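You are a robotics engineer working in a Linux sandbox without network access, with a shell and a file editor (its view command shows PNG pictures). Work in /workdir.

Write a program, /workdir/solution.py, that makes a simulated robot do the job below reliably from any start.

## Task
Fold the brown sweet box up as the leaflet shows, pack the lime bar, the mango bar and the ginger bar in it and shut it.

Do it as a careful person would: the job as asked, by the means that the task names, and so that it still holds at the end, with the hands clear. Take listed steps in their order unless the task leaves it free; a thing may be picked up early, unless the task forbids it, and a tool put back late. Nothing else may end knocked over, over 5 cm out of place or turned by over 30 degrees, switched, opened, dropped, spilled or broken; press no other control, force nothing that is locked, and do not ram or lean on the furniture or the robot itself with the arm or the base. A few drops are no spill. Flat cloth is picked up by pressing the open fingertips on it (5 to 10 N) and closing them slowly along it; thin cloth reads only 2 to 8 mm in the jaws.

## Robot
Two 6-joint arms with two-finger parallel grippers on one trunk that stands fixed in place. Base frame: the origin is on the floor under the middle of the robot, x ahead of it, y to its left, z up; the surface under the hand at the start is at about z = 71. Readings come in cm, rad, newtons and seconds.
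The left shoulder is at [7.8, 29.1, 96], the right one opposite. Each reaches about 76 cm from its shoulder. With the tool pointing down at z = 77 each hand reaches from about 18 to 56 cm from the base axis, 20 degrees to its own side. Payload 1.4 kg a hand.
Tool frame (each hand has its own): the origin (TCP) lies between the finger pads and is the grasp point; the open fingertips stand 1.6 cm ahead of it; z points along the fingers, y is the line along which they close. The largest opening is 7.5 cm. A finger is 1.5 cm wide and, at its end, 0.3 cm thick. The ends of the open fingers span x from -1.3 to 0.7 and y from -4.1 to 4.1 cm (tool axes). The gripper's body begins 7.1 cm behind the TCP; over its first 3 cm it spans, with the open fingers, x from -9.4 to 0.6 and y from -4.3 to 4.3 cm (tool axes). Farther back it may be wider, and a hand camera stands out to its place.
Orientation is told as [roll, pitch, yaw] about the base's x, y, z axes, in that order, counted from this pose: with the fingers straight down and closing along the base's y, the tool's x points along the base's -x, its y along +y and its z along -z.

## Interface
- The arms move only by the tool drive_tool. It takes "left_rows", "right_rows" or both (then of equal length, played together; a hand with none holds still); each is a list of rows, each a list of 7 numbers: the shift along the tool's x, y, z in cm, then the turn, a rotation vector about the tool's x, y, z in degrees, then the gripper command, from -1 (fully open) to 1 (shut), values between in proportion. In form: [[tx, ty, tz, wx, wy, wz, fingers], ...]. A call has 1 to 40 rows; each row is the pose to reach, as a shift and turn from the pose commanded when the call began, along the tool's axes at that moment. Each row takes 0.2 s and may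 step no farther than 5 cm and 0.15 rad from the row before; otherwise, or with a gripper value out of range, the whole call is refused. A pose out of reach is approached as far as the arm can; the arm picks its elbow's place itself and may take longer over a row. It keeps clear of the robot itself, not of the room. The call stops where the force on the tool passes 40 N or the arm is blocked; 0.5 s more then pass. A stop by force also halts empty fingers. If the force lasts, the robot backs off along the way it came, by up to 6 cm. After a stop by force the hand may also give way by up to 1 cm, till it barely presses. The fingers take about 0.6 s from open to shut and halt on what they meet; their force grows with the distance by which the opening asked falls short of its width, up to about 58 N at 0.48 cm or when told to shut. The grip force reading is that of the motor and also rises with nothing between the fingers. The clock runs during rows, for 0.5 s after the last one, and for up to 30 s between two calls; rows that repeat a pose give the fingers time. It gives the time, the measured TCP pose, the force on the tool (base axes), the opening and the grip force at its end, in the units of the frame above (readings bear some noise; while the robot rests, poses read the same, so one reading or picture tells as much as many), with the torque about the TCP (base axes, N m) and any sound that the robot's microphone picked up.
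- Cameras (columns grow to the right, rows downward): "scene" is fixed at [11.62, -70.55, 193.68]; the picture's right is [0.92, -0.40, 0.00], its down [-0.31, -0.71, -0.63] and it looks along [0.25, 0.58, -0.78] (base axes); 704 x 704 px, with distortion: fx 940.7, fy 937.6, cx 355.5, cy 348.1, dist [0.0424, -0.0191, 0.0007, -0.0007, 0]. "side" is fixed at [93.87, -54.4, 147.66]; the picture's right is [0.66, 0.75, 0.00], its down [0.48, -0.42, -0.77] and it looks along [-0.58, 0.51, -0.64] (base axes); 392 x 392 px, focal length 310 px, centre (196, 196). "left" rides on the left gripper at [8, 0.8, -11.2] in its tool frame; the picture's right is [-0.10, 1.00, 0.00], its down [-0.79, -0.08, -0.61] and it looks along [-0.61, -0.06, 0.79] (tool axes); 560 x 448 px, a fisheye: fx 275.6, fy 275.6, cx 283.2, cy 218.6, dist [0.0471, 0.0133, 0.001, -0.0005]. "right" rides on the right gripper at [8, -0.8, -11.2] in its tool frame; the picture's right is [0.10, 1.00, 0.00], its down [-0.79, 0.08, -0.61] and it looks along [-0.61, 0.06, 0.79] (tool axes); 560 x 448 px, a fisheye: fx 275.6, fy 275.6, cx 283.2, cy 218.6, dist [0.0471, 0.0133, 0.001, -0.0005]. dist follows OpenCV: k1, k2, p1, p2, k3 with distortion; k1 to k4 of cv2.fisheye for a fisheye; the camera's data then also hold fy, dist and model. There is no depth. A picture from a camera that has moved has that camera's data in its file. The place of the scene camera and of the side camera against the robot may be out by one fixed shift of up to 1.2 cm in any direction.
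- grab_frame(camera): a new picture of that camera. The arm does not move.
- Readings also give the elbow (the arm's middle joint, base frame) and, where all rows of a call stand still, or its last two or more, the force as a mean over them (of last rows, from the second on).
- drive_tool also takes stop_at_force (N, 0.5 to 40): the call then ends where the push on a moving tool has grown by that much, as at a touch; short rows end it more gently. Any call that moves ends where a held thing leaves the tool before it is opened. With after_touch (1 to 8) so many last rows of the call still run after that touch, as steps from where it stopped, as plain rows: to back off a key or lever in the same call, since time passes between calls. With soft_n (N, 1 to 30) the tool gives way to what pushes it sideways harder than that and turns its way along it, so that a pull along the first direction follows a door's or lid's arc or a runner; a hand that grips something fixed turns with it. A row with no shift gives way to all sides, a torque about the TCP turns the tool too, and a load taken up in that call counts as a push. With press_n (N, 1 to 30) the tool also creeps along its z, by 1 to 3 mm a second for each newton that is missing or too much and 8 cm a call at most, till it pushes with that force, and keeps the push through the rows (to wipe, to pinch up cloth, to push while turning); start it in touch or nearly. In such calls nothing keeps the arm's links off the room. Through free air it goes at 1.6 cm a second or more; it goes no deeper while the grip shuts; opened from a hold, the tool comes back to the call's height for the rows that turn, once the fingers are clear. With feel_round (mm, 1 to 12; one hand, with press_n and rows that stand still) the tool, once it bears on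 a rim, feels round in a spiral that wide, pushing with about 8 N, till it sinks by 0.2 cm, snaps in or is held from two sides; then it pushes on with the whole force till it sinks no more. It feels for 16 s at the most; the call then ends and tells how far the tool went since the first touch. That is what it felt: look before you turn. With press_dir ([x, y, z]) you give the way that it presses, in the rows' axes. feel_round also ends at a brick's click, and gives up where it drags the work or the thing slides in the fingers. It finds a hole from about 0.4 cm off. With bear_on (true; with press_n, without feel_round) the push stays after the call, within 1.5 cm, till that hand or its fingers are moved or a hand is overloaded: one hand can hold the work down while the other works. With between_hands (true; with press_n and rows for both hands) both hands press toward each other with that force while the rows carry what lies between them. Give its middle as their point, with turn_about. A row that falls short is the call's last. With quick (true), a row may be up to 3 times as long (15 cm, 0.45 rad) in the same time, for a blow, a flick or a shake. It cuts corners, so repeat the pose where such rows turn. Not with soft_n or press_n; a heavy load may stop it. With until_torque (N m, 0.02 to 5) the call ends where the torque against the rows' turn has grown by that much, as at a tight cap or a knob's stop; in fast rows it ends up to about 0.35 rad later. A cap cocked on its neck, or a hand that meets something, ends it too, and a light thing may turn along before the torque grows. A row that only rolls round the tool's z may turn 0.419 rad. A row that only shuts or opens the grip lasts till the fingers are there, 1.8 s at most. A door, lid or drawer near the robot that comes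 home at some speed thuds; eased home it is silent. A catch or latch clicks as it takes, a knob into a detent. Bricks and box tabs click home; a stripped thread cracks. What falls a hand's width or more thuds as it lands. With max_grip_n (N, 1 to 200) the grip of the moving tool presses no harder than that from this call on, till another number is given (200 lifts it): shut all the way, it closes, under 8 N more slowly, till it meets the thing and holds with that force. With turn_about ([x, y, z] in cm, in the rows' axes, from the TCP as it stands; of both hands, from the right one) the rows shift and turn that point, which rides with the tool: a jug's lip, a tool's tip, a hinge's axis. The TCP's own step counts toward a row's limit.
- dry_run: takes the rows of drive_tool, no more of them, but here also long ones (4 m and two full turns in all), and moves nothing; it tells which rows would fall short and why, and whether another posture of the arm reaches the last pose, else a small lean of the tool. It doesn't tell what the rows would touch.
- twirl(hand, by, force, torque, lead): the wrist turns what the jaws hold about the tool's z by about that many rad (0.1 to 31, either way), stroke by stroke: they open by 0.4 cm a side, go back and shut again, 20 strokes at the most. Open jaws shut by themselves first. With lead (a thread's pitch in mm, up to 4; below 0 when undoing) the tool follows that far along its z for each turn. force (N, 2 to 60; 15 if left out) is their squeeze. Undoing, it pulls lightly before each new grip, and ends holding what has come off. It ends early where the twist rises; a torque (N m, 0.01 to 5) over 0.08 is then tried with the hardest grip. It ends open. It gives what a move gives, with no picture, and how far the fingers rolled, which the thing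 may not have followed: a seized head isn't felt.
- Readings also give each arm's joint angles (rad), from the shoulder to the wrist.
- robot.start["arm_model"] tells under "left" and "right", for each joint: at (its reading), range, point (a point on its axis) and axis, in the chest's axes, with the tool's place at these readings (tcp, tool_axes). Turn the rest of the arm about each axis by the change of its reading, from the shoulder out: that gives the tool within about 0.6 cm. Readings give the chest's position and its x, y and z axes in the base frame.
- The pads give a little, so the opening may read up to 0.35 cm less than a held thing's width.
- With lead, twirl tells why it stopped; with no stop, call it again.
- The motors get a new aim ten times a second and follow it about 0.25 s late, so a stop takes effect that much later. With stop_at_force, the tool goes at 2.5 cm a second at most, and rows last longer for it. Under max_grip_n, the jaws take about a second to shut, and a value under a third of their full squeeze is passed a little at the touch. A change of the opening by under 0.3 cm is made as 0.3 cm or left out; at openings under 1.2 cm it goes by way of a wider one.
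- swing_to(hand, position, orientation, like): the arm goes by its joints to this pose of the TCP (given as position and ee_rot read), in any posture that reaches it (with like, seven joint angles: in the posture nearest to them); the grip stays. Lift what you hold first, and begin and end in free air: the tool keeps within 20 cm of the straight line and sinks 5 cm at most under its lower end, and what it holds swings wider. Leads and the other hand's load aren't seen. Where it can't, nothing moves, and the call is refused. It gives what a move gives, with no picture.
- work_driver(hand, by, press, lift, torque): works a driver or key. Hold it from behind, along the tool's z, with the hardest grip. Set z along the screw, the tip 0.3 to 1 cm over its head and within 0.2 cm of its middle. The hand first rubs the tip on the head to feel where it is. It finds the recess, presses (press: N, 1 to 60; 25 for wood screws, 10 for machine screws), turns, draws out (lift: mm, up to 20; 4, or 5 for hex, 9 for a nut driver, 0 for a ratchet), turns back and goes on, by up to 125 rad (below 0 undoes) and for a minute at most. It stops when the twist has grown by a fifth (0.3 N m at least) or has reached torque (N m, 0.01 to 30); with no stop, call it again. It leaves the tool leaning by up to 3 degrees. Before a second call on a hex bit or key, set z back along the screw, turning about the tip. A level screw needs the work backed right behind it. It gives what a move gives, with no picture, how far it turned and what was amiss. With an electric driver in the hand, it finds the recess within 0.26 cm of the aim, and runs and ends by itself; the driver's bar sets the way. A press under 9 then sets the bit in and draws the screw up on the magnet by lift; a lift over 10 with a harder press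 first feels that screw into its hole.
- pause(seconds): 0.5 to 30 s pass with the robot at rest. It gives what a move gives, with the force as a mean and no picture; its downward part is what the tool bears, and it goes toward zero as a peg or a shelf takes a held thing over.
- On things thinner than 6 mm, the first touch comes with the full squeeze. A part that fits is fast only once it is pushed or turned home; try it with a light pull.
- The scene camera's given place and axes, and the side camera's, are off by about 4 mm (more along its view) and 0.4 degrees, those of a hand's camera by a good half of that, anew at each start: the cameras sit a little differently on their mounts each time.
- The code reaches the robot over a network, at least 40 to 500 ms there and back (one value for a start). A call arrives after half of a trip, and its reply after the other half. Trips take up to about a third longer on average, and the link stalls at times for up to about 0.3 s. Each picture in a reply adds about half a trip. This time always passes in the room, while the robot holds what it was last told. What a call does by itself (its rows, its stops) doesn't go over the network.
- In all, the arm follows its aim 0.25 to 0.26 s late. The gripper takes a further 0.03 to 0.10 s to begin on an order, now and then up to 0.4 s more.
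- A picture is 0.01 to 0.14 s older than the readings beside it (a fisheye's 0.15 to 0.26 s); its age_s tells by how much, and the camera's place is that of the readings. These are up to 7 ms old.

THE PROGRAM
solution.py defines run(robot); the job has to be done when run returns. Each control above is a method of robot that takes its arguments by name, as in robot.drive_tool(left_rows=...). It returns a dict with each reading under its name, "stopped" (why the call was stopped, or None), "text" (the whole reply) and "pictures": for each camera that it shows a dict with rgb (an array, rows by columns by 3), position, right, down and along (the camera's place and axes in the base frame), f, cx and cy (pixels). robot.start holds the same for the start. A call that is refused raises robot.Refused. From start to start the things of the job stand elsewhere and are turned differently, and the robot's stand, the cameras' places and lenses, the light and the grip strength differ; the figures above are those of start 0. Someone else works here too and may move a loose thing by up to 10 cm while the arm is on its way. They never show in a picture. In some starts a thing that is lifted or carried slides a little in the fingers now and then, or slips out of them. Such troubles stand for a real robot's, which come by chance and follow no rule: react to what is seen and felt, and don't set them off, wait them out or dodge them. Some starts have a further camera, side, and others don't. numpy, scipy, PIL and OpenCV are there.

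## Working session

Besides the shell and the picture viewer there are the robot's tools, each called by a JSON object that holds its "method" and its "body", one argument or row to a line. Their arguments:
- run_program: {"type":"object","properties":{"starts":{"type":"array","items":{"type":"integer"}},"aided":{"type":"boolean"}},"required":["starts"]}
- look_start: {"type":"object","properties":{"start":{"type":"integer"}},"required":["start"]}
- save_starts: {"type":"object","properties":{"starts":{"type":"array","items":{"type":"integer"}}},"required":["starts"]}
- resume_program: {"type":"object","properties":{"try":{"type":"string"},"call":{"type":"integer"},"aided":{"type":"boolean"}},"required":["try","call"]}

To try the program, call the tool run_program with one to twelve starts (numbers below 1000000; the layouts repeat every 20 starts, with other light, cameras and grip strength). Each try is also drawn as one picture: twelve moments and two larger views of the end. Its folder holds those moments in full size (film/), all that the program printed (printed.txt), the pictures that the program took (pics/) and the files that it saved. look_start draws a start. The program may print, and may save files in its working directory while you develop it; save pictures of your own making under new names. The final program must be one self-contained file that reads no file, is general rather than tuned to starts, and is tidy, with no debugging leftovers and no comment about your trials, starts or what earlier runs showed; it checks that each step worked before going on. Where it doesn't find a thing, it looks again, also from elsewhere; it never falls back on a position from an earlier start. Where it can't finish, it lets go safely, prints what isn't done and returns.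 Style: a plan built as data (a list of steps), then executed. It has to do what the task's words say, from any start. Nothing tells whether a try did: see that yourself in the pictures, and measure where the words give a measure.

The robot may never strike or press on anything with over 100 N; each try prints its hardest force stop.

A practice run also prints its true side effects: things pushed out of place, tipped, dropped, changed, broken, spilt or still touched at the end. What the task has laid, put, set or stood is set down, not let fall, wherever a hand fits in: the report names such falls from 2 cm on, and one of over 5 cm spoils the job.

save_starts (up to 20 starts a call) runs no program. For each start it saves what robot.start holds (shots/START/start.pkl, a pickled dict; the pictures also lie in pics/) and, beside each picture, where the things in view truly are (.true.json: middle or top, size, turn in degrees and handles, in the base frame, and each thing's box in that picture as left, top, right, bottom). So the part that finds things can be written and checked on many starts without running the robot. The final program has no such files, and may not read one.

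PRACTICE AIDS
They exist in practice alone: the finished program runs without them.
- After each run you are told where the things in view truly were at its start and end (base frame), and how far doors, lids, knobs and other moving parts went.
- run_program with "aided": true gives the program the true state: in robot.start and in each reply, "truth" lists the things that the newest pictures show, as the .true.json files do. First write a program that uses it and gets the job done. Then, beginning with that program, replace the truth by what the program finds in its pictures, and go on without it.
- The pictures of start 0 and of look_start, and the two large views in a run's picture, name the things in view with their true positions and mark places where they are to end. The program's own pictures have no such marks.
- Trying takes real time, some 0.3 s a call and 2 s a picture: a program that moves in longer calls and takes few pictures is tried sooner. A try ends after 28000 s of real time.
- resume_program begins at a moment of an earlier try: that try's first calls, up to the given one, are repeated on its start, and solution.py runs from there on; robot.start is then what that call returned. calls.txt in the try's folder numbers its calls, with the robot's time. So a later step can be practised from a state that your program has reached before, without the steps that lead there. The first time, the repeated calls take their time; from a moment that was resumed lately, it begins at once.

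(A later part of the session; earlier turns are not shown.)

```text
truly, at the end (base frame, cm): brown sweet box middle [44.6, 9.7, 73.1], turned -11.0 degrees; lime bar middle [49.0, 9.3, 74.1], turned -102.0 degrees; brown sweet box inside top [44.6, 9.8, 73.3], turned -11.0 degrees; mango bar middle [44.8, 10.3, 74.1], turned -100.0 degrees; ginger bar middle [40.3, 11.1, 74.1], turned -101.0 degrees; wooden tray middle [28.0, -41.5, 74.1], turned 0.0 degrees; brown sweet box left back ear middle [40.5, 17.5, 75.5], turned to 89.6 degrees (shut 90.0, open 0.0); brown sweet box back wall middle [46.0, 16.8, 75.5], turned to 87.5 degrees (shut 90.0, open 0.0); brown sweet box left lid wing middle [37.3, 11.6, 75.8], turned to 95.0 degrees (shut 90.0, open 0.0); brown sweet box left side middle [36.5, 11.3, 75.5], turned to 89.6 degrees (shut 90.0, open 0.0); brown sweet box lid middle [44.7, 10.4, 77.6], turned to 94.6 degrees (shut 90.0, open 0.0); brown sweet box right back ear middle [51.3, 15.3, 75.5], turned to 89.7 degrees (shut 90.0, open 0.0); sweets board middle [48.9, -11.4, 73.4], turned -91.0 degrees; brown sweet box left front ear middle [38.1, 4.0, 75.5], turned to 89.6 degrees (shut 90.0, open 0.0); brown sweet box wall top middle [43.2, 3.0, 77.9], turned to 79.5 degrees (shut 90.0, open 0.0); brown sweet box right lid wing middle [52.3, 8.6, 75.8], turned to 87.7 degrees (shut 90.0, open 0.0)
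truly, parts that move: brown sweet box left front ear turns from 90 (shut) to 0 (open) degrees: -0 at the start, -49.1 to 144 on the way, 89.6 at the end; brown sweet box left side turns from 90 (shut) to 0 (open) degrees: -0 at the start, -0 to 152 on the way, 89.6 at the end; brown sweet box left back ear turns from 90 (shut) to 0 (open) degrees: 0 at the start, -49.1 to 144.2 on the way, 89.6 at the end; brown sweet box front wall turns from 90 (shut) to 0 (open) degrees: -0 at the start, -0.1 to 90.7 on the way, 89.5 at the end; brown sweet box wall top turns from 90 (shut) to 0 (open) degrees: -0 at the start, -0.3 to 81.4 on the way, 79.5 at the end; brown sweet box inner wall turns from 90 (shut) to 0 (open) degrees: 0 at the start, 0 to 143.2 on the way, 99.6 at the end; brown sweet box back wall turns from 90 (shut) to 0 (open) degrees: -0 at the start, -2 to 90.6 on the way, 87.5 at the end; brown sweet box left lid wing turns from 90 (shut) to 0 (open) degrees: 0 at the start, 0 to 162.9 on the way, 95 at the end
Done: find the blank
Done: fold the left side up
Done: press the left side over
Done: start the crease of the inner wall
Done: fold the right side up
Done: press the right side over
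Done: look with the right hand
Done: fold the left back ear in
Done: fold the right back ear in
Done: fold the left front ear in
Done: fold the right front ear in
Done: crease the inner wall
Done: crease the front wall
Done: fold the front wall up
Done: stand the right side upright
Done: roll the front wall into its slots
Done: fold the right wing in
Done: fold the left wing in
Done: fold the flap of the lid in
Done: crease the back wall
Done: fold the back wall up
Done: pack the lime bar
Done: pack the mango bar
Done: pack the ginger bar
Done: shut the box

start 62: the program ran to its end; ended at 2810 s after 1451 calls; force stops 3, the hardest at 40 N; side effects: none; picture: runs/084_start62/film.png
truly, at the start (base frame, cm): brown sweet box middle [47.3, 19.5, 73.1], turned 3.0 degrees; lime bar middle [43.4, -10.4, 74.7], turned -103.0 degrees; brown sweet box inside top [47.3, 19.7, 73.3], turned 3.0 degrees; mango bar middle [51.2, -12.2, 74.7], turned -103.0 degrees; ginger bar middle [59.0, -14.0, 74.7], turned -103.0 degrees; brown sweet box left side middle [36.8, 19.0, 73.1], turned to -0.0 degrees (shut 90.0, open 0.0); brown sweet box left front ear middle [37.2, 9.3, 73.1], turned to -0.0 degrees (shut 90.0, open 0.0); brown sweet box left back ear middle [36.3, 28.5, 73.1], turned to 0.0 degrees (shut 90.0, open 0.0); wooden tray middle [28.0, -41.5, 74.1], turned 0.0 degrees; brown sweet box front wall middle [47.7, 10.0, 73.1], turned to -0.0 degrees (shut 90.0, open 0.0); brown sweet box back wall middle [46.8, 29.0, 73.1], turned to -0.0 degrees (shut 90.0, open 0.0); brown sweet box wall top middle [47.8, 7.3, 73.1], turned to -0.0 degrees (shut 90.0, open 0.0); brown sweet box inner wall middle [48.0, 4.7, 73.1], turned to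 0.0 degrees (shut 90.0, open 0.0); brown sweet box left lid wing middle [36.9, 37.9, 73.1], turned to 0.0 degrees (shut 90.0, open 0.0); brown sweet box right side middle [57.8, 20.0, 73.1], turned to -0.0 degrees (shut 90.0, open 0.0); brown sweet box lid middle [46.4, 38.0, 73.1], turned to 0.0 degrees (shut 90.0, open 0.0)
truly, at the end (base frame, cm): brown sweet box middle [42.3, 10.4, 73.1], turned -11.0 degrees; lime bar middle [47.0, 10.6, 74.1], turned -100.0 degrees; brown sweet box inside top [42.4, 10.6, 73.3], turned -11.0 degrees; mango bar middle [42.9, 11.4, 74.1], turned -100.0 degrees; ginger bar middle [38.2, 11.9, 74.1], turned -102.0 degrees; wooden tray middle [28.0, -41.5, 74.1], turned 0.0 degrees; brown sweet box left back ear middle [38.3, 18.2, 75.5], turned to 89.4 degrees (shut 90.0, open 0.0); brown sweet box back wall middle [43.7, 17.6, 75.5], turned to 87.5 degrees (shut 90.0, open 0.0); brown sweet box left lid wing middle [35.0, 12.4, 75.8], turned to 94.7 degrees (shut 90.0, open 0.0); brown sweet box left side middle [34.3, 12.0, 75.5], turned to 89.6 degrees (shut 90.0, open 0.0); brown sweet box lid middle [42.5, 11.1, 77.6], turned to 94.6 degrees (shut 90.0, open 0.0); brown sweet box right back ear middle [49.1, 16.1, 75.5], turned to 89.4 degrees (shut 90.0, open 0.0); brown sweet box left front ear middle [35.9, 4.7, 75.5], turned to 89.6 degrees (shut 90.0, open 0.0); brown sweet box wall top middle [41.0, 3.7, 77.9], turned to 79.8 degrees (shut 90.0, open 0.0); brown sweet box right lid wing middle [49.8, 9.5, 75.8], turned to 96.6 degrees (shut 90.0, open 0.0); brown sweet box lid flap middle [41.2, 4.5, 75.4], turned to 84.6 degrees (shut 90.0, open 0.0)
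truly, parts that move: brown sweet box left side turns from 90 (shut) to 0 (open) degrees: -0 at the start, -0 to 148.6 on the way, 89.6 at the end; brown sweet box left front ear turns from 90 (shut) to 0 (open) degrees: -0 at the start, -28.6 to 146.9 on the way, 89.6 at the end; brown sweet box left back ear turns from 90 (shut) to 0 (open) degrees: 0 at the start, -29.2 to 145.7 on the way, 89.4 at the end; brown sweet box front wall turns from 90 (shut) to 0 (open) degrees: -0 at the start, -0.1 to 90.7 on the way, 89.5 at the end; brown sweet box back wall turns from 90 (shut) to 0 (open) degrees: -0 at the start, -1.1 to 90.6 on the way, 87.5 at the end; brown sweet box wall top turns from 90 (shut) to 0 (open) degrees: -0 at the start, -0.2 to 81.6 on the way, 79.8 at the end; brown sweet box inner wall turns from 90 (shut) to 0 (open) degrees: 0 at the start, 0 to 145.9 on the way, 99.6 at the end; brown sweet box left lid wing turns from 90 (shut) to 0 (open) degrees: 0 at the start, 0 to 161.1 on the way, 94.7 at the end
Done: find the blank
Done: fold the left side up
Done: press the left side over
Done: start the crease of the inner wall
fold the right side up: the right side does not stay folded
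Done: fold the right side up
Done: press the right side over
Done: look with the right hand
Done: fold the left back ear in
Done: fold the right back ear in
Done: fold the left front ear in
Done: fold the right front ear in
Done: crease the inner wall
Done: crease the front wall
Done: fold the front wall up
Done: stand the right side upright
Done: roll the front wall into its slots
Done: fold the right wing in
Done: fold the left wing in
Done: fold the flap of the lid in
Done: crease the back wall
Done: fold the back wall up
Done: pack the lime bar
Done: pack the mango bar
Done: pack the ginger bar
Done: shut the box

start 63: the program ran to its end; ended at 2223 s after 1127 calls; force stops 0; side effects: none; picture: runs/084_start63/film.png
truly, at the start (base frame, cm): brown sweet box middle [45.2, 17.2, 73.1], turned -30.0 degrees; lime bar middle [44.4, -10.8, 74.7], turned -101.0 degrees; brown sweet box inside top [45.3, 17.3, 73.3], turned -30.0 degrees; mango bar middle [52.3, -12.3, 74.7], turned -101.0 degrees; ginger bar middle [60.1, -13.8, 74.7], turned -101.0 degrees; brown sweet box left side middle [36.0, 22.4, 73.1], turned to -0.0 degrees (shut 90.0, open 0.0); brown sweet box left front ear middle [31.2, 13.9, 73.1], turned to -0.0 degrees (shut 90.0, open 0.0); brown sweet box front wall middle [40.5, 8.9, 73.1], turned to -0.0 degrees (shut 90.0, open 0.0); brown sweet box wall top middle [39.2, 6.6, 73.1], turned to -0.0 degrees (shut 90.0, open 0.0); brown sweet box inner wall middle [37.8, 4.3, 73.1], turned to 0.0 degrees (shut 90.0, open 0.0); brown sweet box left back ear middle [40.7, 30.6, 73.1], turned to 0.0 degrees (shut 90.0, open 0.0); sweets board middle [52.3, -12.3, 73.4], turned -101.0 degrees; brown sweet box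 back wall middle [49.9, 25.5, 73.1], turned to -0.0 degrees (shut 90.0, open 0.0); brown sweet box right front ear middle [49.5, 3.5, 73.1], turned to -0.0 degrees (shut 90.0, open 0.0); brown sweet box right side middle [54.3, 12.0, 73.1], turned to -0.0 degrees (shut 90.0, open 0.0); brown sweet box right back ear middle [59.0, 20.3, 73.1], turned to 0.0 degrees (shut 90.0, open 0.0)
truly, at the end (base frame, cm): brown sweet box middle [42.3, 9.6, 73.1], turned -12.0 degrees; lime bar middle [46.8, 9.1, 74.1], turned -102.0 degrees; brown sweet box inside top [42.4, 9.8, 73.3], turned -12.0 degrees; mango bar middle [42.4, 10.1, 74.1], turned -103.0 degrees; ginger bar middle [38.1, 11.0, 74.1], turned -102.0 degrees; wooden tray middle [28.0, -41.5, 74.1], turned 0.0 degrees; brown sweet box left back ear middle [38.4, 17.5, 75.5], turned to 89.4 degrees (shut 90.0, open 0.0); brown sweet box back wall middle [43.9, 16.7, 75.5], turned to 87.5 degrees (shut 90.0, open 0.0); brown sweet box left lid wing middle [35.0, 11.7, 75.8], turned to 93.2 degrees (shut 90.0, open 0.0); brown sweet box left side middle [34.4, 11.3, 75.5], turned to 89.7 degrees (shut 90.0, open 0.0); brown sweet box lid middle [42.5, 10.3, 77.6], turned to 94.7 degrees (shut 90.0, open 0.0); brown sweet box right back ear middle [49.2, 15.2, 75.5], turned to 89.4 degrees (shut 90.0, open 0.0); brown sweet box left front ear middle [35.8, 4.0, 75.5], turned to 89.6 degrees (shut 90.0, open 0.0); brown sweet box wall top middle [40.9, 2.9, 77.9], turned to 82.0 degrees (shut 90.0, open 0.0); brown sweet box right lid wing middle [49.9, 8.5, 75.8], turned to 93.7 degrees (shut 90.0, open 0.0); sweets board middle [52.3, -12.3, 73.4], turned -101.0 degrees
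truly, parts that move: brown sweet box left side turns from 90 (shut) to 0 (open) degrees: -0 at the start, -0 to 148.5 on the way, 89.7 at the end; brown sweet box left front ear turns from 90 (shut) to 0 (open) degrees: -0 at the start, -35.3 to 152.6 on the way, 89.6 at the end; brown sweet box front wall turns from 90 (shut) to 0 (open) degrees: -0 at the start, -0.1 to 90.6 on the way, 89.4 at the end; brown sweet box wall top turns from 90 (shut) to 0 (open) degrees: -0 at the start, -0.4 to 84 on the way, 82 at the end; brown sweet box inner wall turns from 90 (shut) to 0 (open) degrees: 0 at the start, 0 to 138.9 on the way, 97.1 at the end; brown sweet box left back ear turns from 90 (shut) to 0 (open) degrees: 0 at the start, -35.2 to 147.6 on the way, 89.4 at the end; brown sweet box back wall turns from 90 (shut) to 0 (open) degrees: -0 at the start, -2 to 90.6 on the way, 87.5 at the end; brown sweet box right front ear turns from 90 (shut) to 0 (open) degrees: -0 at the start, -4.7 to 143.4 on the way, 89.6 at the end
Done: find the blank
Done: fold the left side up
Done: press the left side over
Done: start the crease of the inner wall
Done: fold the right side up
Done: press the right side over
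Done: look with the right hand
Done: fold the left back ear in
Done: fold the right back ear in
Done: fold the left front ear in
Done: fold the right front ear in
Done: crease the inner wall
Done: crease the front wall
Done: fold the front wall up
Done: stand the right side upright
Done: roll the front wall into its slots
Done: fold the right wing in
Done: fold the left wing in
Done: fold the flap of the lid in
Done: crease the back wall
Done: fold the back wall up
Done: pack the lime bar
Done: pack the mango bar
Done: pack the ginger bar
Done: shut the box
```

```bash
cd /workdir && ls runs/084_start52 && ls runs/084_start52/pics | wc -l && tail -60 runs/084_start52/calls.txt | cut -c1-220
```

```text
calls.txt
film
film.png
pics
printed.txt
solution.py
550
1502 2982.4 s grab_frame
1503 2986.8 s drive_tool
1504 2988.1 s pause
1505 2988.3 s grab_frame
1506 2991.6 s drive_tool
1507 2992.9 s drive_tool
1508 2994.2 s pause
1509 2994.4 s grab_frame
1510 2997.9 s drive_tool
1511 2999.1 s pause
1512 2999.4 s grab_frame
1513 3004.1 s drive_tool
1514 3005.4 s pause
1515 3005.6 s grab_frame
1516 3008.0 s pause
1517 3008.2 s grab_frame
1518 3012.0 s drive_tool
1519 3013.3 s drive_tool
1520 3014.6 s pause
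1521 3014.8 s grab_frame
1522 3018.3 s drive_tool
1523 3019.5 s pause
1524 3019.8 s grab_frame
1525 3024.3 s drive_tool
1526 3025.5 s pause
1527 3025.8 s grab_frame
1528 3029.1 s drive_tool
1529 3030.5 s drive_tool
1530 3031.8 s pause
1531 3032.0 s grab_frame
1532 3035.5 s drive_tool
1533 3036.8 s pause
1534 3037.0 s grab_frame
1535 3041.8 s drive_tool
1536 3042.9 s drive_tool
1537 3044.2 s pause
1538 3045.4 s pause
1539 3045.7 s grab_frame
1540 3049.5 s drive_tool
1541 3050.8 s drive_tool
1542 3052.0 s pause
1543 3052.3 s grab_frame
1544 3055.8 s drive_tool
1545 3057.0 s pause
1546 3057.2 s grab_frame
1547 3061.7 s drive_tool
1548 3062.9 s drive_tool
1549 3064.1 s pause
1550 3064.4 s grab_frame
1551 3068.2 s drive_tool
1552 3069.6 s drive_tool
1553 3070.8 s pause
1554 3071.1 s grab_frame
1555 3074.4 s drive_tool
1556 3075.7 s pause
1557 3075.9 s grab_frame
1558 3080.3 s drive_tool
1559 3081.6 s pause
1560 3081.8 s grab_frame
1561 3089.4 s drive_tool
```

View /workdir/runs/084_start52/film.png

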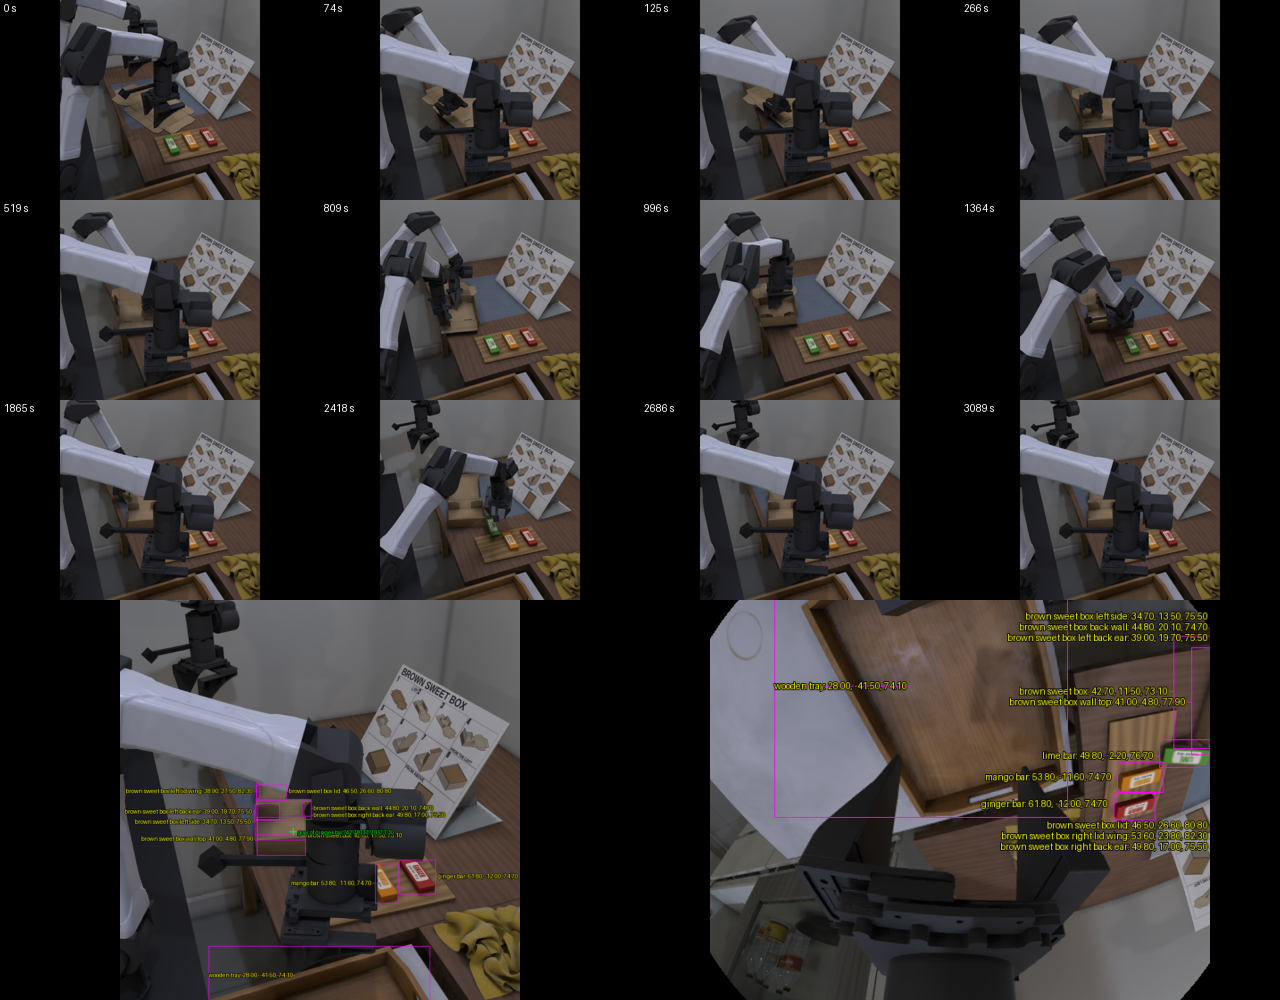

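```bash
cd /workdir && cat src/n_bars.py
```

```text
# ---------------------------------------------------------------- the bars

BAR = np.array([9.6, 3.6, 1.7])
BAR_WEIGHT = 0.6
# A wrapper's colour, as the logarithms of red over green and of green over blue.
WRAPPERS = {'lime': (-0.46, 0.96), 'mango': (0.59, 1.32), 'ginger': (1.1, 0.36)}
CORNERS = np.array([(x, y, z) for x in (-0.5, 0.5) for y in (-0.5, 0.5) for z in (-0.5, 0.5)])


class Bar:
    """A bar that lies on its face or on its side."""

    def __init__(self, middle, yaw, size):
        self.middle, self.yaw, self.size = np.asarray(middle, float), yaw, size

    def corners(self):
        return self.middle + (CORNERS * self.size) @ turn(EZ, self.yaw).T

    def lies_like(self, other):
        return np.linalg.norm(self.middle - other.middle) < 0.8 and abs(wrap(2 * (self.yaw - other.yaw))) < 8 and self.size[1] == other.size[1]

    def fills(self, arm):
        """Whether the jaws stand as wide as the bar is."""
        return abs(arm.opening - self.size[1]) < 0.6


def wrapper_patches(rgb, name):
    """The outlines of the patches that have a wrapper's colour, the largest first."""
    red, green, blue = cv2.split(rgb + 5)
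    colour, wanted = np.dstack([np.log(red / green), np.log(green / blue)]), np.array(WRAPPERS[name])
    depth = np.maximum(colour @ wanted / (wanted @ wanted), 1)
    mask = np.linalg.norm((colour - depth[..., None] * wanted) * (1.3, 1), axis=2) < 0.45
    mask = cv2.morphologyEx(cv2.dilate(mask.astype(np.uint8), np.ones((2, 2))), cv2.MORPH_OPEN, np.ones((3, 3)))
    patches = cv2.findContours(mask, cv2.RETR_EXTERNAL, cv2.CHAIN_APPROX_NONE)[0]
    return [p[:, 0] - 0.5 for p in sorted(patches, key=cv2.contourArea, reverse=True)[:6] if cv2.contourArea(p) > 40]


def fit_bar(outline, eye, size, table, in_sight):
    """The bar whose shadow, cast from the camera on the outline's plane, matches it. Gives the misfit too."""
    (x, y), (a, b), yaw = cv2.minAreaRect(outline[:, :2].astype(np.float32))
    around = np.array([(cos(angle), sin(angle)) for angle in (yaw + np.add.outer([0, 90, 180, 270], [-12, 0, 12])).ravel()])
    distance = np.linalg.norm(outline.mean(0) - eye)
    reach, weight = (outline[:, :2] @ around.T).max(0) + 0.003 * distance, np.ones(len(around))

    def spans(v):
        rays = Bar(v[:3], 10 * v[3], size).corners() - eye
        return (eye + rays * (outline[0, 2] - eye[2]) / rays[:, 2:])[:, :2] @ around.T

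    def misfit(v):
        over = spans(v).max(0) - reach
        return np.r_[over * np.where(over > 0, weight, 1), 0.03 * distance * (v[2] - size[2] / 2 - table - 0.6)]

    v = np.array([x, y, table + 0.6 + size[2] / 2, (yaw + 90 * (a < b)) / 10])
    for _ in range(3):
        weight = np.where(in_sight(Bar(v[:3], 10 * v[3], size).corners()), 1, 0.02)[spans(v).argmax(0)]
        v = least_squares(misfit, v).x
    return np.sqrt((misfit(v) ** 2).sum() / weight.sum()) + (weight.mean() < 0.5), Bar(v[:3], 10 * v[3], size)


def see_bar(rig, name):
    """Where the right hand's newest picture shows a bar, or None."""
    world, arm = rig.world, rig.arms['right']
    view, (R, eye) = rig.view, arm.camera(arm.errors)
    table, (panel_R, panel_t) = world.origin[2] - HALF_CARD, world.panels()

    def in_sight(points):
        hidden = BLANK.depth(R.T @ panel_R, (panel_t - eye) @ R, (points - eye) @ R, 0)[0] > 0.5
        return (view.read(view.open, view.project((points - eye) @ R)) > 0.9) & ~hidden

    rays = [view.rays(patch) @ R.T for patch in wrapper_patches(view.rgb, name)]
    patches = [eye + ray * (table + 2 - eye[2]) / ray[:, 2:] for ray in rays if ray[:, 2].max() < -0.2]
    fits = []
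    for patch in patches[:3]:
        near = [other for other in patches if np.linalg.norm(other - patch.mean(0), axis=1).max() < 10]
        for outline in [patch, np.vstack(near)] if len(near) > 1 else [patch]:
            for size, doubt in ((BAR, 0), (BAR[[0, 2, 1]], 0.05)):
                misfit, bar = fit_bar(outline, eye, size, table, in_sight)
                if -0.7 < bar.middle[2] - size[2] / 2 - table < 2.7:
                    fits.append((misfit + doubt, bar))
    misfit, bar = min(fits, key=lambda fit: fit[0], default=(1, None))
    rig.misfit = misfit  # DEV
    return bar if misfit < 0.3 else None


def find_bar(rig, name):
    """Looks for a bar from where the hand is, and then from one place after another."""
    world, arm = rig.world, rig.arms['right']
    for place in (None, (46, -16), world.at(0, 1, 0)[:2], (53, -22), (38, -12), (42, -28)):
        if place is not None:
            tip = np.r_[place, world.origin[2] + 12]
            views = [Way(tip, leaning(azimuth, tilt, 0), OPEN) for tilt in (12, 22) for azimuth in (70, 45)]
            rig.travel('right', rig.choose('right', [([way], -0.02 * k, way) for k, way in enumerate(views)], 'a view of the bars'), 8)
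        rig.look('right')
        bar = see_bar(rig, name)
        if bar is not None:
            return bar
    raise Failed(f'the {name} bar is not to be seen')


def is_packed(world, bar):
    """Whether a bar lies on the base, clear of where the lid's flap comes down."""
    x, y, z = world.local(bar.corners()).T
    return np.abs(x).max() < 8.2 and y.min() > -5.8 and y.max() < 7.4 and z.min() < 0.95


def round_bar(world, bar, tilt, aslant, gap):
    """Fingers on both sides of a bar, leaning along it toward the lid and aslant away from the robot."""
    azimuth = world.yaw + 90 + wrap(2 * (bar.yaw - world.yaw - 90)) / 2
    R = turn(turn(EZ, azimuth)[:, 0], -aslant) @ leaning(azimuth, tilt, 0)
    return Way(bar.middle + (bar.size[2] / 2 - 0.95 + 1.3 * sin(aslant)) * EZ, R, gap)


def pick_bar(rig, name, bar):
    """Takes a bar up gently. Gives it as it lay and the grasp, or None if the fingers do not hold it."""
    world, arm = rig.world, rig.arms['right']
    for _ in range(4):
        room = 0.8 if np.abs(world.local(bar.middle)[:2]).max() < 7 else 2.0
        options = []
        for tilt in (24, 30, 15):
            for aslant in (0, 5, 10, 15, 20):
                grasp = round_bar(world, bar, tilt, aslant, bar.size[1] + room)
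                if grasp.clearance(world.rims()) > 0.1:
                    options.append(([grasp, grasp.moved(7 * EZ)], -0.015 * aslant - 0.002 * abs(tilt - 24), grasp))
        grasp = rig.choose('right', options, f'the {name} bar')
        rig.travel('right', grasp.moved(6 * EZ), over=8)
        before, bar = bar, find_bar(rig, name)
        if bar.lies_like(before) and np.linalg.norm(rig.here('right').tip - grasp.tip) < 6.5:
            break
    else:
        return None
    grasp = grasp.moved(bar.middle - before.middle)
    print('    bar', name, bar.middle, round(bar.yaw), bar.size, round(rig.misfit, 2), truth_of(rig).get(name + ' bar', {}).get('centre'))  # DEV
    rig.move('right', [grasp.moved(2 * EZ), grasp], speed=1.5, rest=2, max_grip_n=5)
    rig.move('right', [grasp.moved(gap=0)], rest=9)
    where(rig, 'right', 'grip'); print(arm.grip)  # DEV
    high = grasp.moved((world.origin[2] + 5.7 + bar.size[2] / 2 - bar.middle[2]) * EZ, 0, BAR_WEIGHT * EZ)
    if bar.fills(arm) and rig.move('right', [high], speed=1.5, hitches=0) and bar.fills(arm):
        return bar, grasp
    rig.move('right', [Way(*arm.pose(), bar.size[1] + room)], rest=3)
    rig.move('right', [high.moved(gap=bar.size[1] + room, force=(0, 0, 0))], speed=1.5)
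    return None


def plan_laying(rig, bar, x):
    world, options = rig.world, []
    for tilt in (24, 30, 36):
        laid = round_bar(world, Bar(world.at(x, 0.9, HALF_CARD + bar.size[2] / 2), world.yaw + 90, bar.size), tilt, 0, 0)
        options.append(([laid, laid.moved(5.6 * EZ)], -0.002 * tilt, laid))
    return rig.choose('right', options, 'the inside of the box')


def set_bar_down(rig, bar, laid):
    """Lowers the held bar to a place, lets it go and draws the fingers up."""
    arm, more = rig.arms['right'], np.zeros(3)
    if bar.fills(arm):
        rig.move('right', [laid.moved(5.6 * EZ, 0, BAR_WEIGHT * EZ)], speed=1.5, hitches=0)
        more = rig.guide('right', [laid.moved(2.2 * EZ, 0, BAR_WEIGHT * EZ)], 1.5, speed=1.5, hitches=0) * (1, 1, 0)
    if bar.fills(arm):
        rig.move('right', [laid.moved(-0.1 * EZ, 0, more - 0.5 * EZ)], speed=0.7, rest=2, hitches=0)
        where(rig, 'right', 'laid')  # DEV
    here = Way(*arm.pose(), bar.size[1] + 0.5, more)
    rig.move('right', [here], rest=4)
    rig.move('right', [here.moved((laid.tip[2] + height - here.tip[2]) * EZ) for height in (2, 7)], speed=1.2)


def lay_bar(rig, bar, grasp, x):
    """Carries the held bar low over the front wall and lays it in the box, or else back where it lay."""
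    arm = rig.arms['right']
    arm.carried = CORNERS * (11, 4.2, 2.6) @ turn(EY, 24).T
    try:
        laid = plan_laying(rig, bar, x)
        for _ in range(3):
            held = rig.move('right', [laid.moved(5.6 * EZ, force=BAR_WEIGHT * EZ)], speed=2.0, hitches=0)
            rig.look('right')
            before, laid = laid, plan_laying(rig, bar, x)
            if not held or np.linalg.norm(laid.tip - before.tip) < 1.5:
                break
    except Failed:
        laid = grasp
        raise
    finally:
        arm.carried = None
        set_bar_down(rig, bar, laid)
        rig.world.stir(0.15, 0.7)


def pack_bar(rig, name, x):
    """Packs a bar at an x of the box, or farther to the left where the one before needs the room."""
    x = np.clip(min([x] + [other - 4.35 for other in rig.packed]), x - 0.3, x)
    for _ in range(5):
        bar = find_bar(rig, name)
        print('    seen', name, rig.world.local(bar.middle), round(wrap(bar.yaw - rig.world.yaw)), round(rig.misfit, 2), truth_of(rig).get(name + ' bar', {}).get('centre'))  # DEV
        if is_packed(rig.world, bar):
            rig.packed.append(rig.world.local(bar.middle)[0])
            return
        held = pick_bar(rig, name, bar)
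        if held:
            lay_bar(rig, *held, x)
    raise Failed(f'the {name} bar is not in the box')
```

```bash
cd /workdir && awk '$2>2280 && $2<2470' runs/084_start52/calls.txt | tr '\n' ';' | sed 's/ s / /g; s/drive_tool/D/g; s/grab_frame/G/g; s/pause/P/g' | cut -c1-3000; echo; ls runs/084_start52/pics | grep png | sed -n '1,400p' | tr '\n' ' ' | cut -c1-200; cat dev/sheet.py
```

```text
1098 2282.0 D;1099 2283.3 P;1100 2283.5 G;1101 2288.6 D;1102 2289.8 P;1103 2290.1 G;1104 2294.5 D;1105 2295.8 P;1106 2297.0 P;1107 2297.3 G;1108 2300.4 D;1109 2301.8 D;1110 2303.0 P;1111 2303.3 G;1112 2306.9 D;1113 2308.2 P;1114 2308.4 G;1115 2312.9 D;1116 2314.0 D;1117 2315.3 P;1118 2316.5 P;1119 2316.7 G;1120 2320.8 D;1121 2322.1 D;1122 2323.4 P;1123 2323.6 G;1124 2327.1 D;1125 2328.3 P;1126 2328.6 G;1127 2333.1 D;1128 2334.3 P;1129 2334.5 G;1130 2338.6 D;1131 2339.9 D;1132 2341.2 P;1133 2341.4 G;1134 2344.9 D;1135 2346.3 P;1136 2346.5 G;1137 2351.0 D;1138 2352.3 P;1139 2352.5 G;1140 2356.3 D;1141 2357.7 D;1142 2358.9 P;1143 2359.3 G;1144 2362.8 D;1145 2364.0 P;1146 2364.3 G;1147 2368.9 D;1148 2370.1 D;1149 2371.3 P;1150 2371.6 G;1151 2373.2 P;1152 2373.4 G;1153 2379.2 D;1154 2380.6 D;1155 2381.8 P;1156 2382.1 G;1157 2387.2 D;1158 2388.4 P;1159 2388.7 G;1160 2393.1 D;1161 2394.3 D;1162 2395.5 P;1163 2395.8 G;1164 2399.0 D;1165 2400.4 D;1166 2401.7 P;1167 2401.9 G;1168 2405.4 D;1169 2406.7 P;1170 2406.9 G;1171 2411.6 D;1172 2412.8 D;1173 2414.1 P;1174 2414.3 G;1175 2418.3 D;1176 2419.6 D;1177 2420.8 P;1178 2421.1 G;1179 2424.6 D;1180 2425.8 P;1181 2426.1 G;1182 2430.7 D;1183 2432.0 P;1184 2432.2 G;1185 2435.4 D;1186 2436.8 D;1187 2438.0 P;1188 2438.3 G;1189 2441.8 D;1190 2443.1 P;1191 2443.3 G;1192 2448.2 D;1193 2449.4 D;1194 2450.7 P;1195 2450.9 G;1196 2452.9 P;1197 2453.1 G;1198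 2457.4 D;1199 2458.7 D;1200 2460.0 P;1201 2460.2 G;1202 2464.1 D;1203 2465.3 P;1204 2465.5 G;

000_left.png 000_right.png 000_scene.png 000_side.png 005_left.png 010_left.png 023_left.png 027_left.png 049_left.png 054_left.png 075_left.png 080_left.png 1012_left.png 1016_left.png 101_left.png 1
import sys; sys.path.insert(0,'/workdir/dev')
from util import *
import argparse
ap=argparse.ArgumentParser(); ap.add_argument('run'); ap.add_argument('cam'); ap.add_argument('-c',default='46,16,76'); ap.add_argument('-r',type=float,default=22)
ap.add_argument('-s',type=int,default=380); ap.add_argument('-n',type=int,default=4); ap.add_argument('-i',default=':'); ap.add_argument('-o',default='/workdir/v/a.png')
a=ap.parse_args()
d=sorted(glob.glob(f'/workdir/runs/{a.run}*'))[-1]
fs=sorted((f for c in a.cam.split(',') for f in glob.glob(f'{d}/pics/*_{c}.png')),key=lambda f:int(f.split('/')[-1].split('_')[0]))
fs=eval(f'fs[{a.i}]') if ':' in a.i else [fs[int(k)] for k in a.i.split(',')]
out=[]
for f in fs:
    p=load_pic(f); im=p['rgb']
    if p.get('model')!='fisheye':
        c=np.array(eval(a.c),float); u=project(p,c).astype(int); r=int(a.r*p['f']/np.linalg.norm(c-p['position']))
        im=np.pad(im,((400,400),(400,400),(0,0)))[u[1]+400-r:u[1]+400+r,u[0]+400-r:u[0]+400+r]
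    else: im=np.pad(im[:400],((0,0),(0,0),(0,0)))[:,80:480] if a.r<50 else np.pad(im,((56,56),(0,0),(0,0)))
    im=cv2.resize((255*np.clip(im/np.percentile(im,99.5),0,1)**0.8).astype(np.uint8),(a.s,a.s),interpolation=cv2.INTER_CUBIC)
    cv2.putText(im,f.split('/')[-1][:-4],(3,14),0,0.5,(255,255,0),1); out.append(im)
while len(out)%a.n: out.append(out[0]*0)
Image.fromarray(np.vstack([np.hstack(out[i:i+a.n]) for i in range(0,len(out),a.n)])).save(a.o); print(len(fs))
```

```bash
cd /workdir && ls runs/084_start52/pics/*_right.png | sed 's/.*\///; s/_right.png//' | sort -n | cat -n | awk '{printf "%s:%s ", $1-1, $2}' | cut -c1-1200; echo; awk '$1>=985 && $1<1100' runs/084_start52/calls.txt | tr '\n' ';' | sed 's/ s / /g; s/drive_tool/D/g; s/grab_frame/G/g; s/pause/P/g' | cut -c1-3000
```

```text
0:000 1:359 2:364 3:424 4:432 5:435 6:441 7:444 8:452 9:455 10:461 11:464 12:490 13:493 14:513 15:516 16:530 17:534 18:541 19:581 20:701 21:1102 22:1136 23:1139 24:1142 25:1148 26:1152 27:1156 28:1159 29:1163 30:1171 31:1174 32:1179 33:1183 34:1186 35:1191 36:1195 37:1198 38:1201 39:1205 40:1208 41:1211 42:1215 43:1218 44:1222 45:1224 46:1228 47:1231 48:1235 49:1239 50:1242 51:1246 52:1251 53:1254 54:1257 55:1261 56:1264 57:1268 58:1270 59:1274 60:1277 61:1281 62:1285 63:1288 64:1291 65:1295 66:1298 67:1301 68:1305 69:1308 70:1311 71:1313 72:1317 73:1320 74:1325 75:1329 76:1332 77:1336 78:1340 79:1343 80:1347 81:1351 82:1354 83:1357 84:1359 85:1363 86:1366 87:1370 88:1374 89:1377 90:1381 91:1385 92:1388 93:1391 94:1395 95:1398 96:1401 97:1409 98:1412 99:1415 100:1419 101:1422 102:1426 103:1430 104:1433 105:1438 106:1442 107:1445 108:1448 109:1452 110:1455 111:1458 112:1460 113:1464 114:1467 115:1471 116:1475 117:1478 118:1483 119:1488 120:1491 121:1495 122:1499 123:1502 124:1505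 125:1507 126:1511 127:1514 128:1517 129:1521 130:1524 131:1527 132:1531 133:1534 134:1537 135:1541 136:1544 137:1547 138:1549 139:1553 140:1556 141:1559 142:1563 143:1566 144:1571 145:1576 146:1579 147:1582

985 2023.5 P;986 2023.7 G;987 2026.8 D;988 2028.2 D;989 2029.4 P;990 2029.6 G;991 2032.2 D;992 2033.8 D;993 2036.5 D;994 2037.8 D;995 2039.3 D;996 2041.5 D;997 2043.1 D;998 2044.7 D;999 2046.8 D;1000 2048.9 D;1001 2051.1 D;1002 2053.3 D;1003 2058.0 P;1004 2061.6 D;1005 2063.2 D;1006 2065.0 D;1007 2068.2 D;1008 2069.4 D;1009 2070.7 P;1010 2070.9 G;1011 2073.7 D;1012 2075.0 P;1013 2075.2 G;1014 2077.1 D;1015 2080.2 D;1016 2085.1 D;1017 2088.4 D;1018 2090.0 D;1019 2092.5 D;1020 2097.3 P;1021 2102.4 D;1022 2103.8 D;1023 2105.8 D;1024 2107.9 D;1025 2109.2 P;1026 2109.4 G;1027 2113.7 D;1028 2120.1 D;1029 2121.8 D;1030 2123.0 D;1031 2124.2 P;1032 2124.4 G;1033 2126.6 D;1034 2130.5 D;1035 2134.2 D;1036 2135.5 D;1037 2136.8 P;1038 2137.1 G;1039 2140.3 D;1040 2144.4 D;1041 2148.6 D;1042 2153.3 P;1043 2155.6 D;1044 2157.2 D;1045 2158.2 D;1046 2160.3 D;1047 2161.6 P;1048 2161.8 G;1049 2169.2 D;1050 2171.2 D;1051 2172.3 D;1052 2173.6 P;1053 2173.8 G;1054 2177.2 D;1055 2184.4 D;1056 2189.2 P;1057 2196.0 D;1058 2197.2 P;1059 2198.5 P;1060 2198.8 G;1061 2205.4 D;1062 2207.6 D;1063 2210.2 D;1064 2211.4 P;1065 2211.7 G;1066 2217.6 D;1067 2218.8 P;1068 2219.1 G;1069 2221.1 D;1070 2222.4 P;1071 2222.7 G;1072 2226.2 D;1073 2230.3 D;1074 2232.1 D;1075 2236.4 D;1076 2237.7 P;1077 2238.0 G;1078 2240.9 D;1079 2243.9 D;1080 2245.2 P;1081 2245.5 G;1082 2249.2 D;1083 2250.4 D;1084 2251.6 P;1085 2251.9 G;1086 2254.9 D;1087 2256.2 P;1088 2256.4 G;1089 2261.0 D;1090 2262.1 D;1091 2263.4 P;1092 2263.6 G;1093 2271.3 D;1094 2275.0 D;1095 2276.2 D;1096 2277.4 P;1097 2277.7 G;1098 2282.0 D;1099 2283.3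 P;
```

```bash
cd /workdir && python3 dev/sheet.py 084_start52 right -i 20:32 -s 340 -r 60 && ls runs/084_start52/pics/*_left.png | sed 's/.*\///; s/_left.png//' | sort -n | cat -n | awk '{printf "%s:%s ", $1-1, $2}' | tail -c 400
```

```text
12
:645 56:650 57:653 58:657 59:660 60:664 61:667 62:671 63:674 64:678 65:683 66:691 67:695 68:749 69:752 70:780 71:784 72:792 73:795 74:812 75:816 76:837 77:841 78:861 79:865 80:877 81:880 82:895 83:899 84:907 85:910 86:930 87:934 88:952 89:956 90:976 91:980 92:995 93:998 94:1012 95:1016 96:1033 97:1037 98:1055 99:1059 100:1080 101:1083 102:1096 103:1108 104:1118 105:1123 106:1131 107:1168 108:1406 
```

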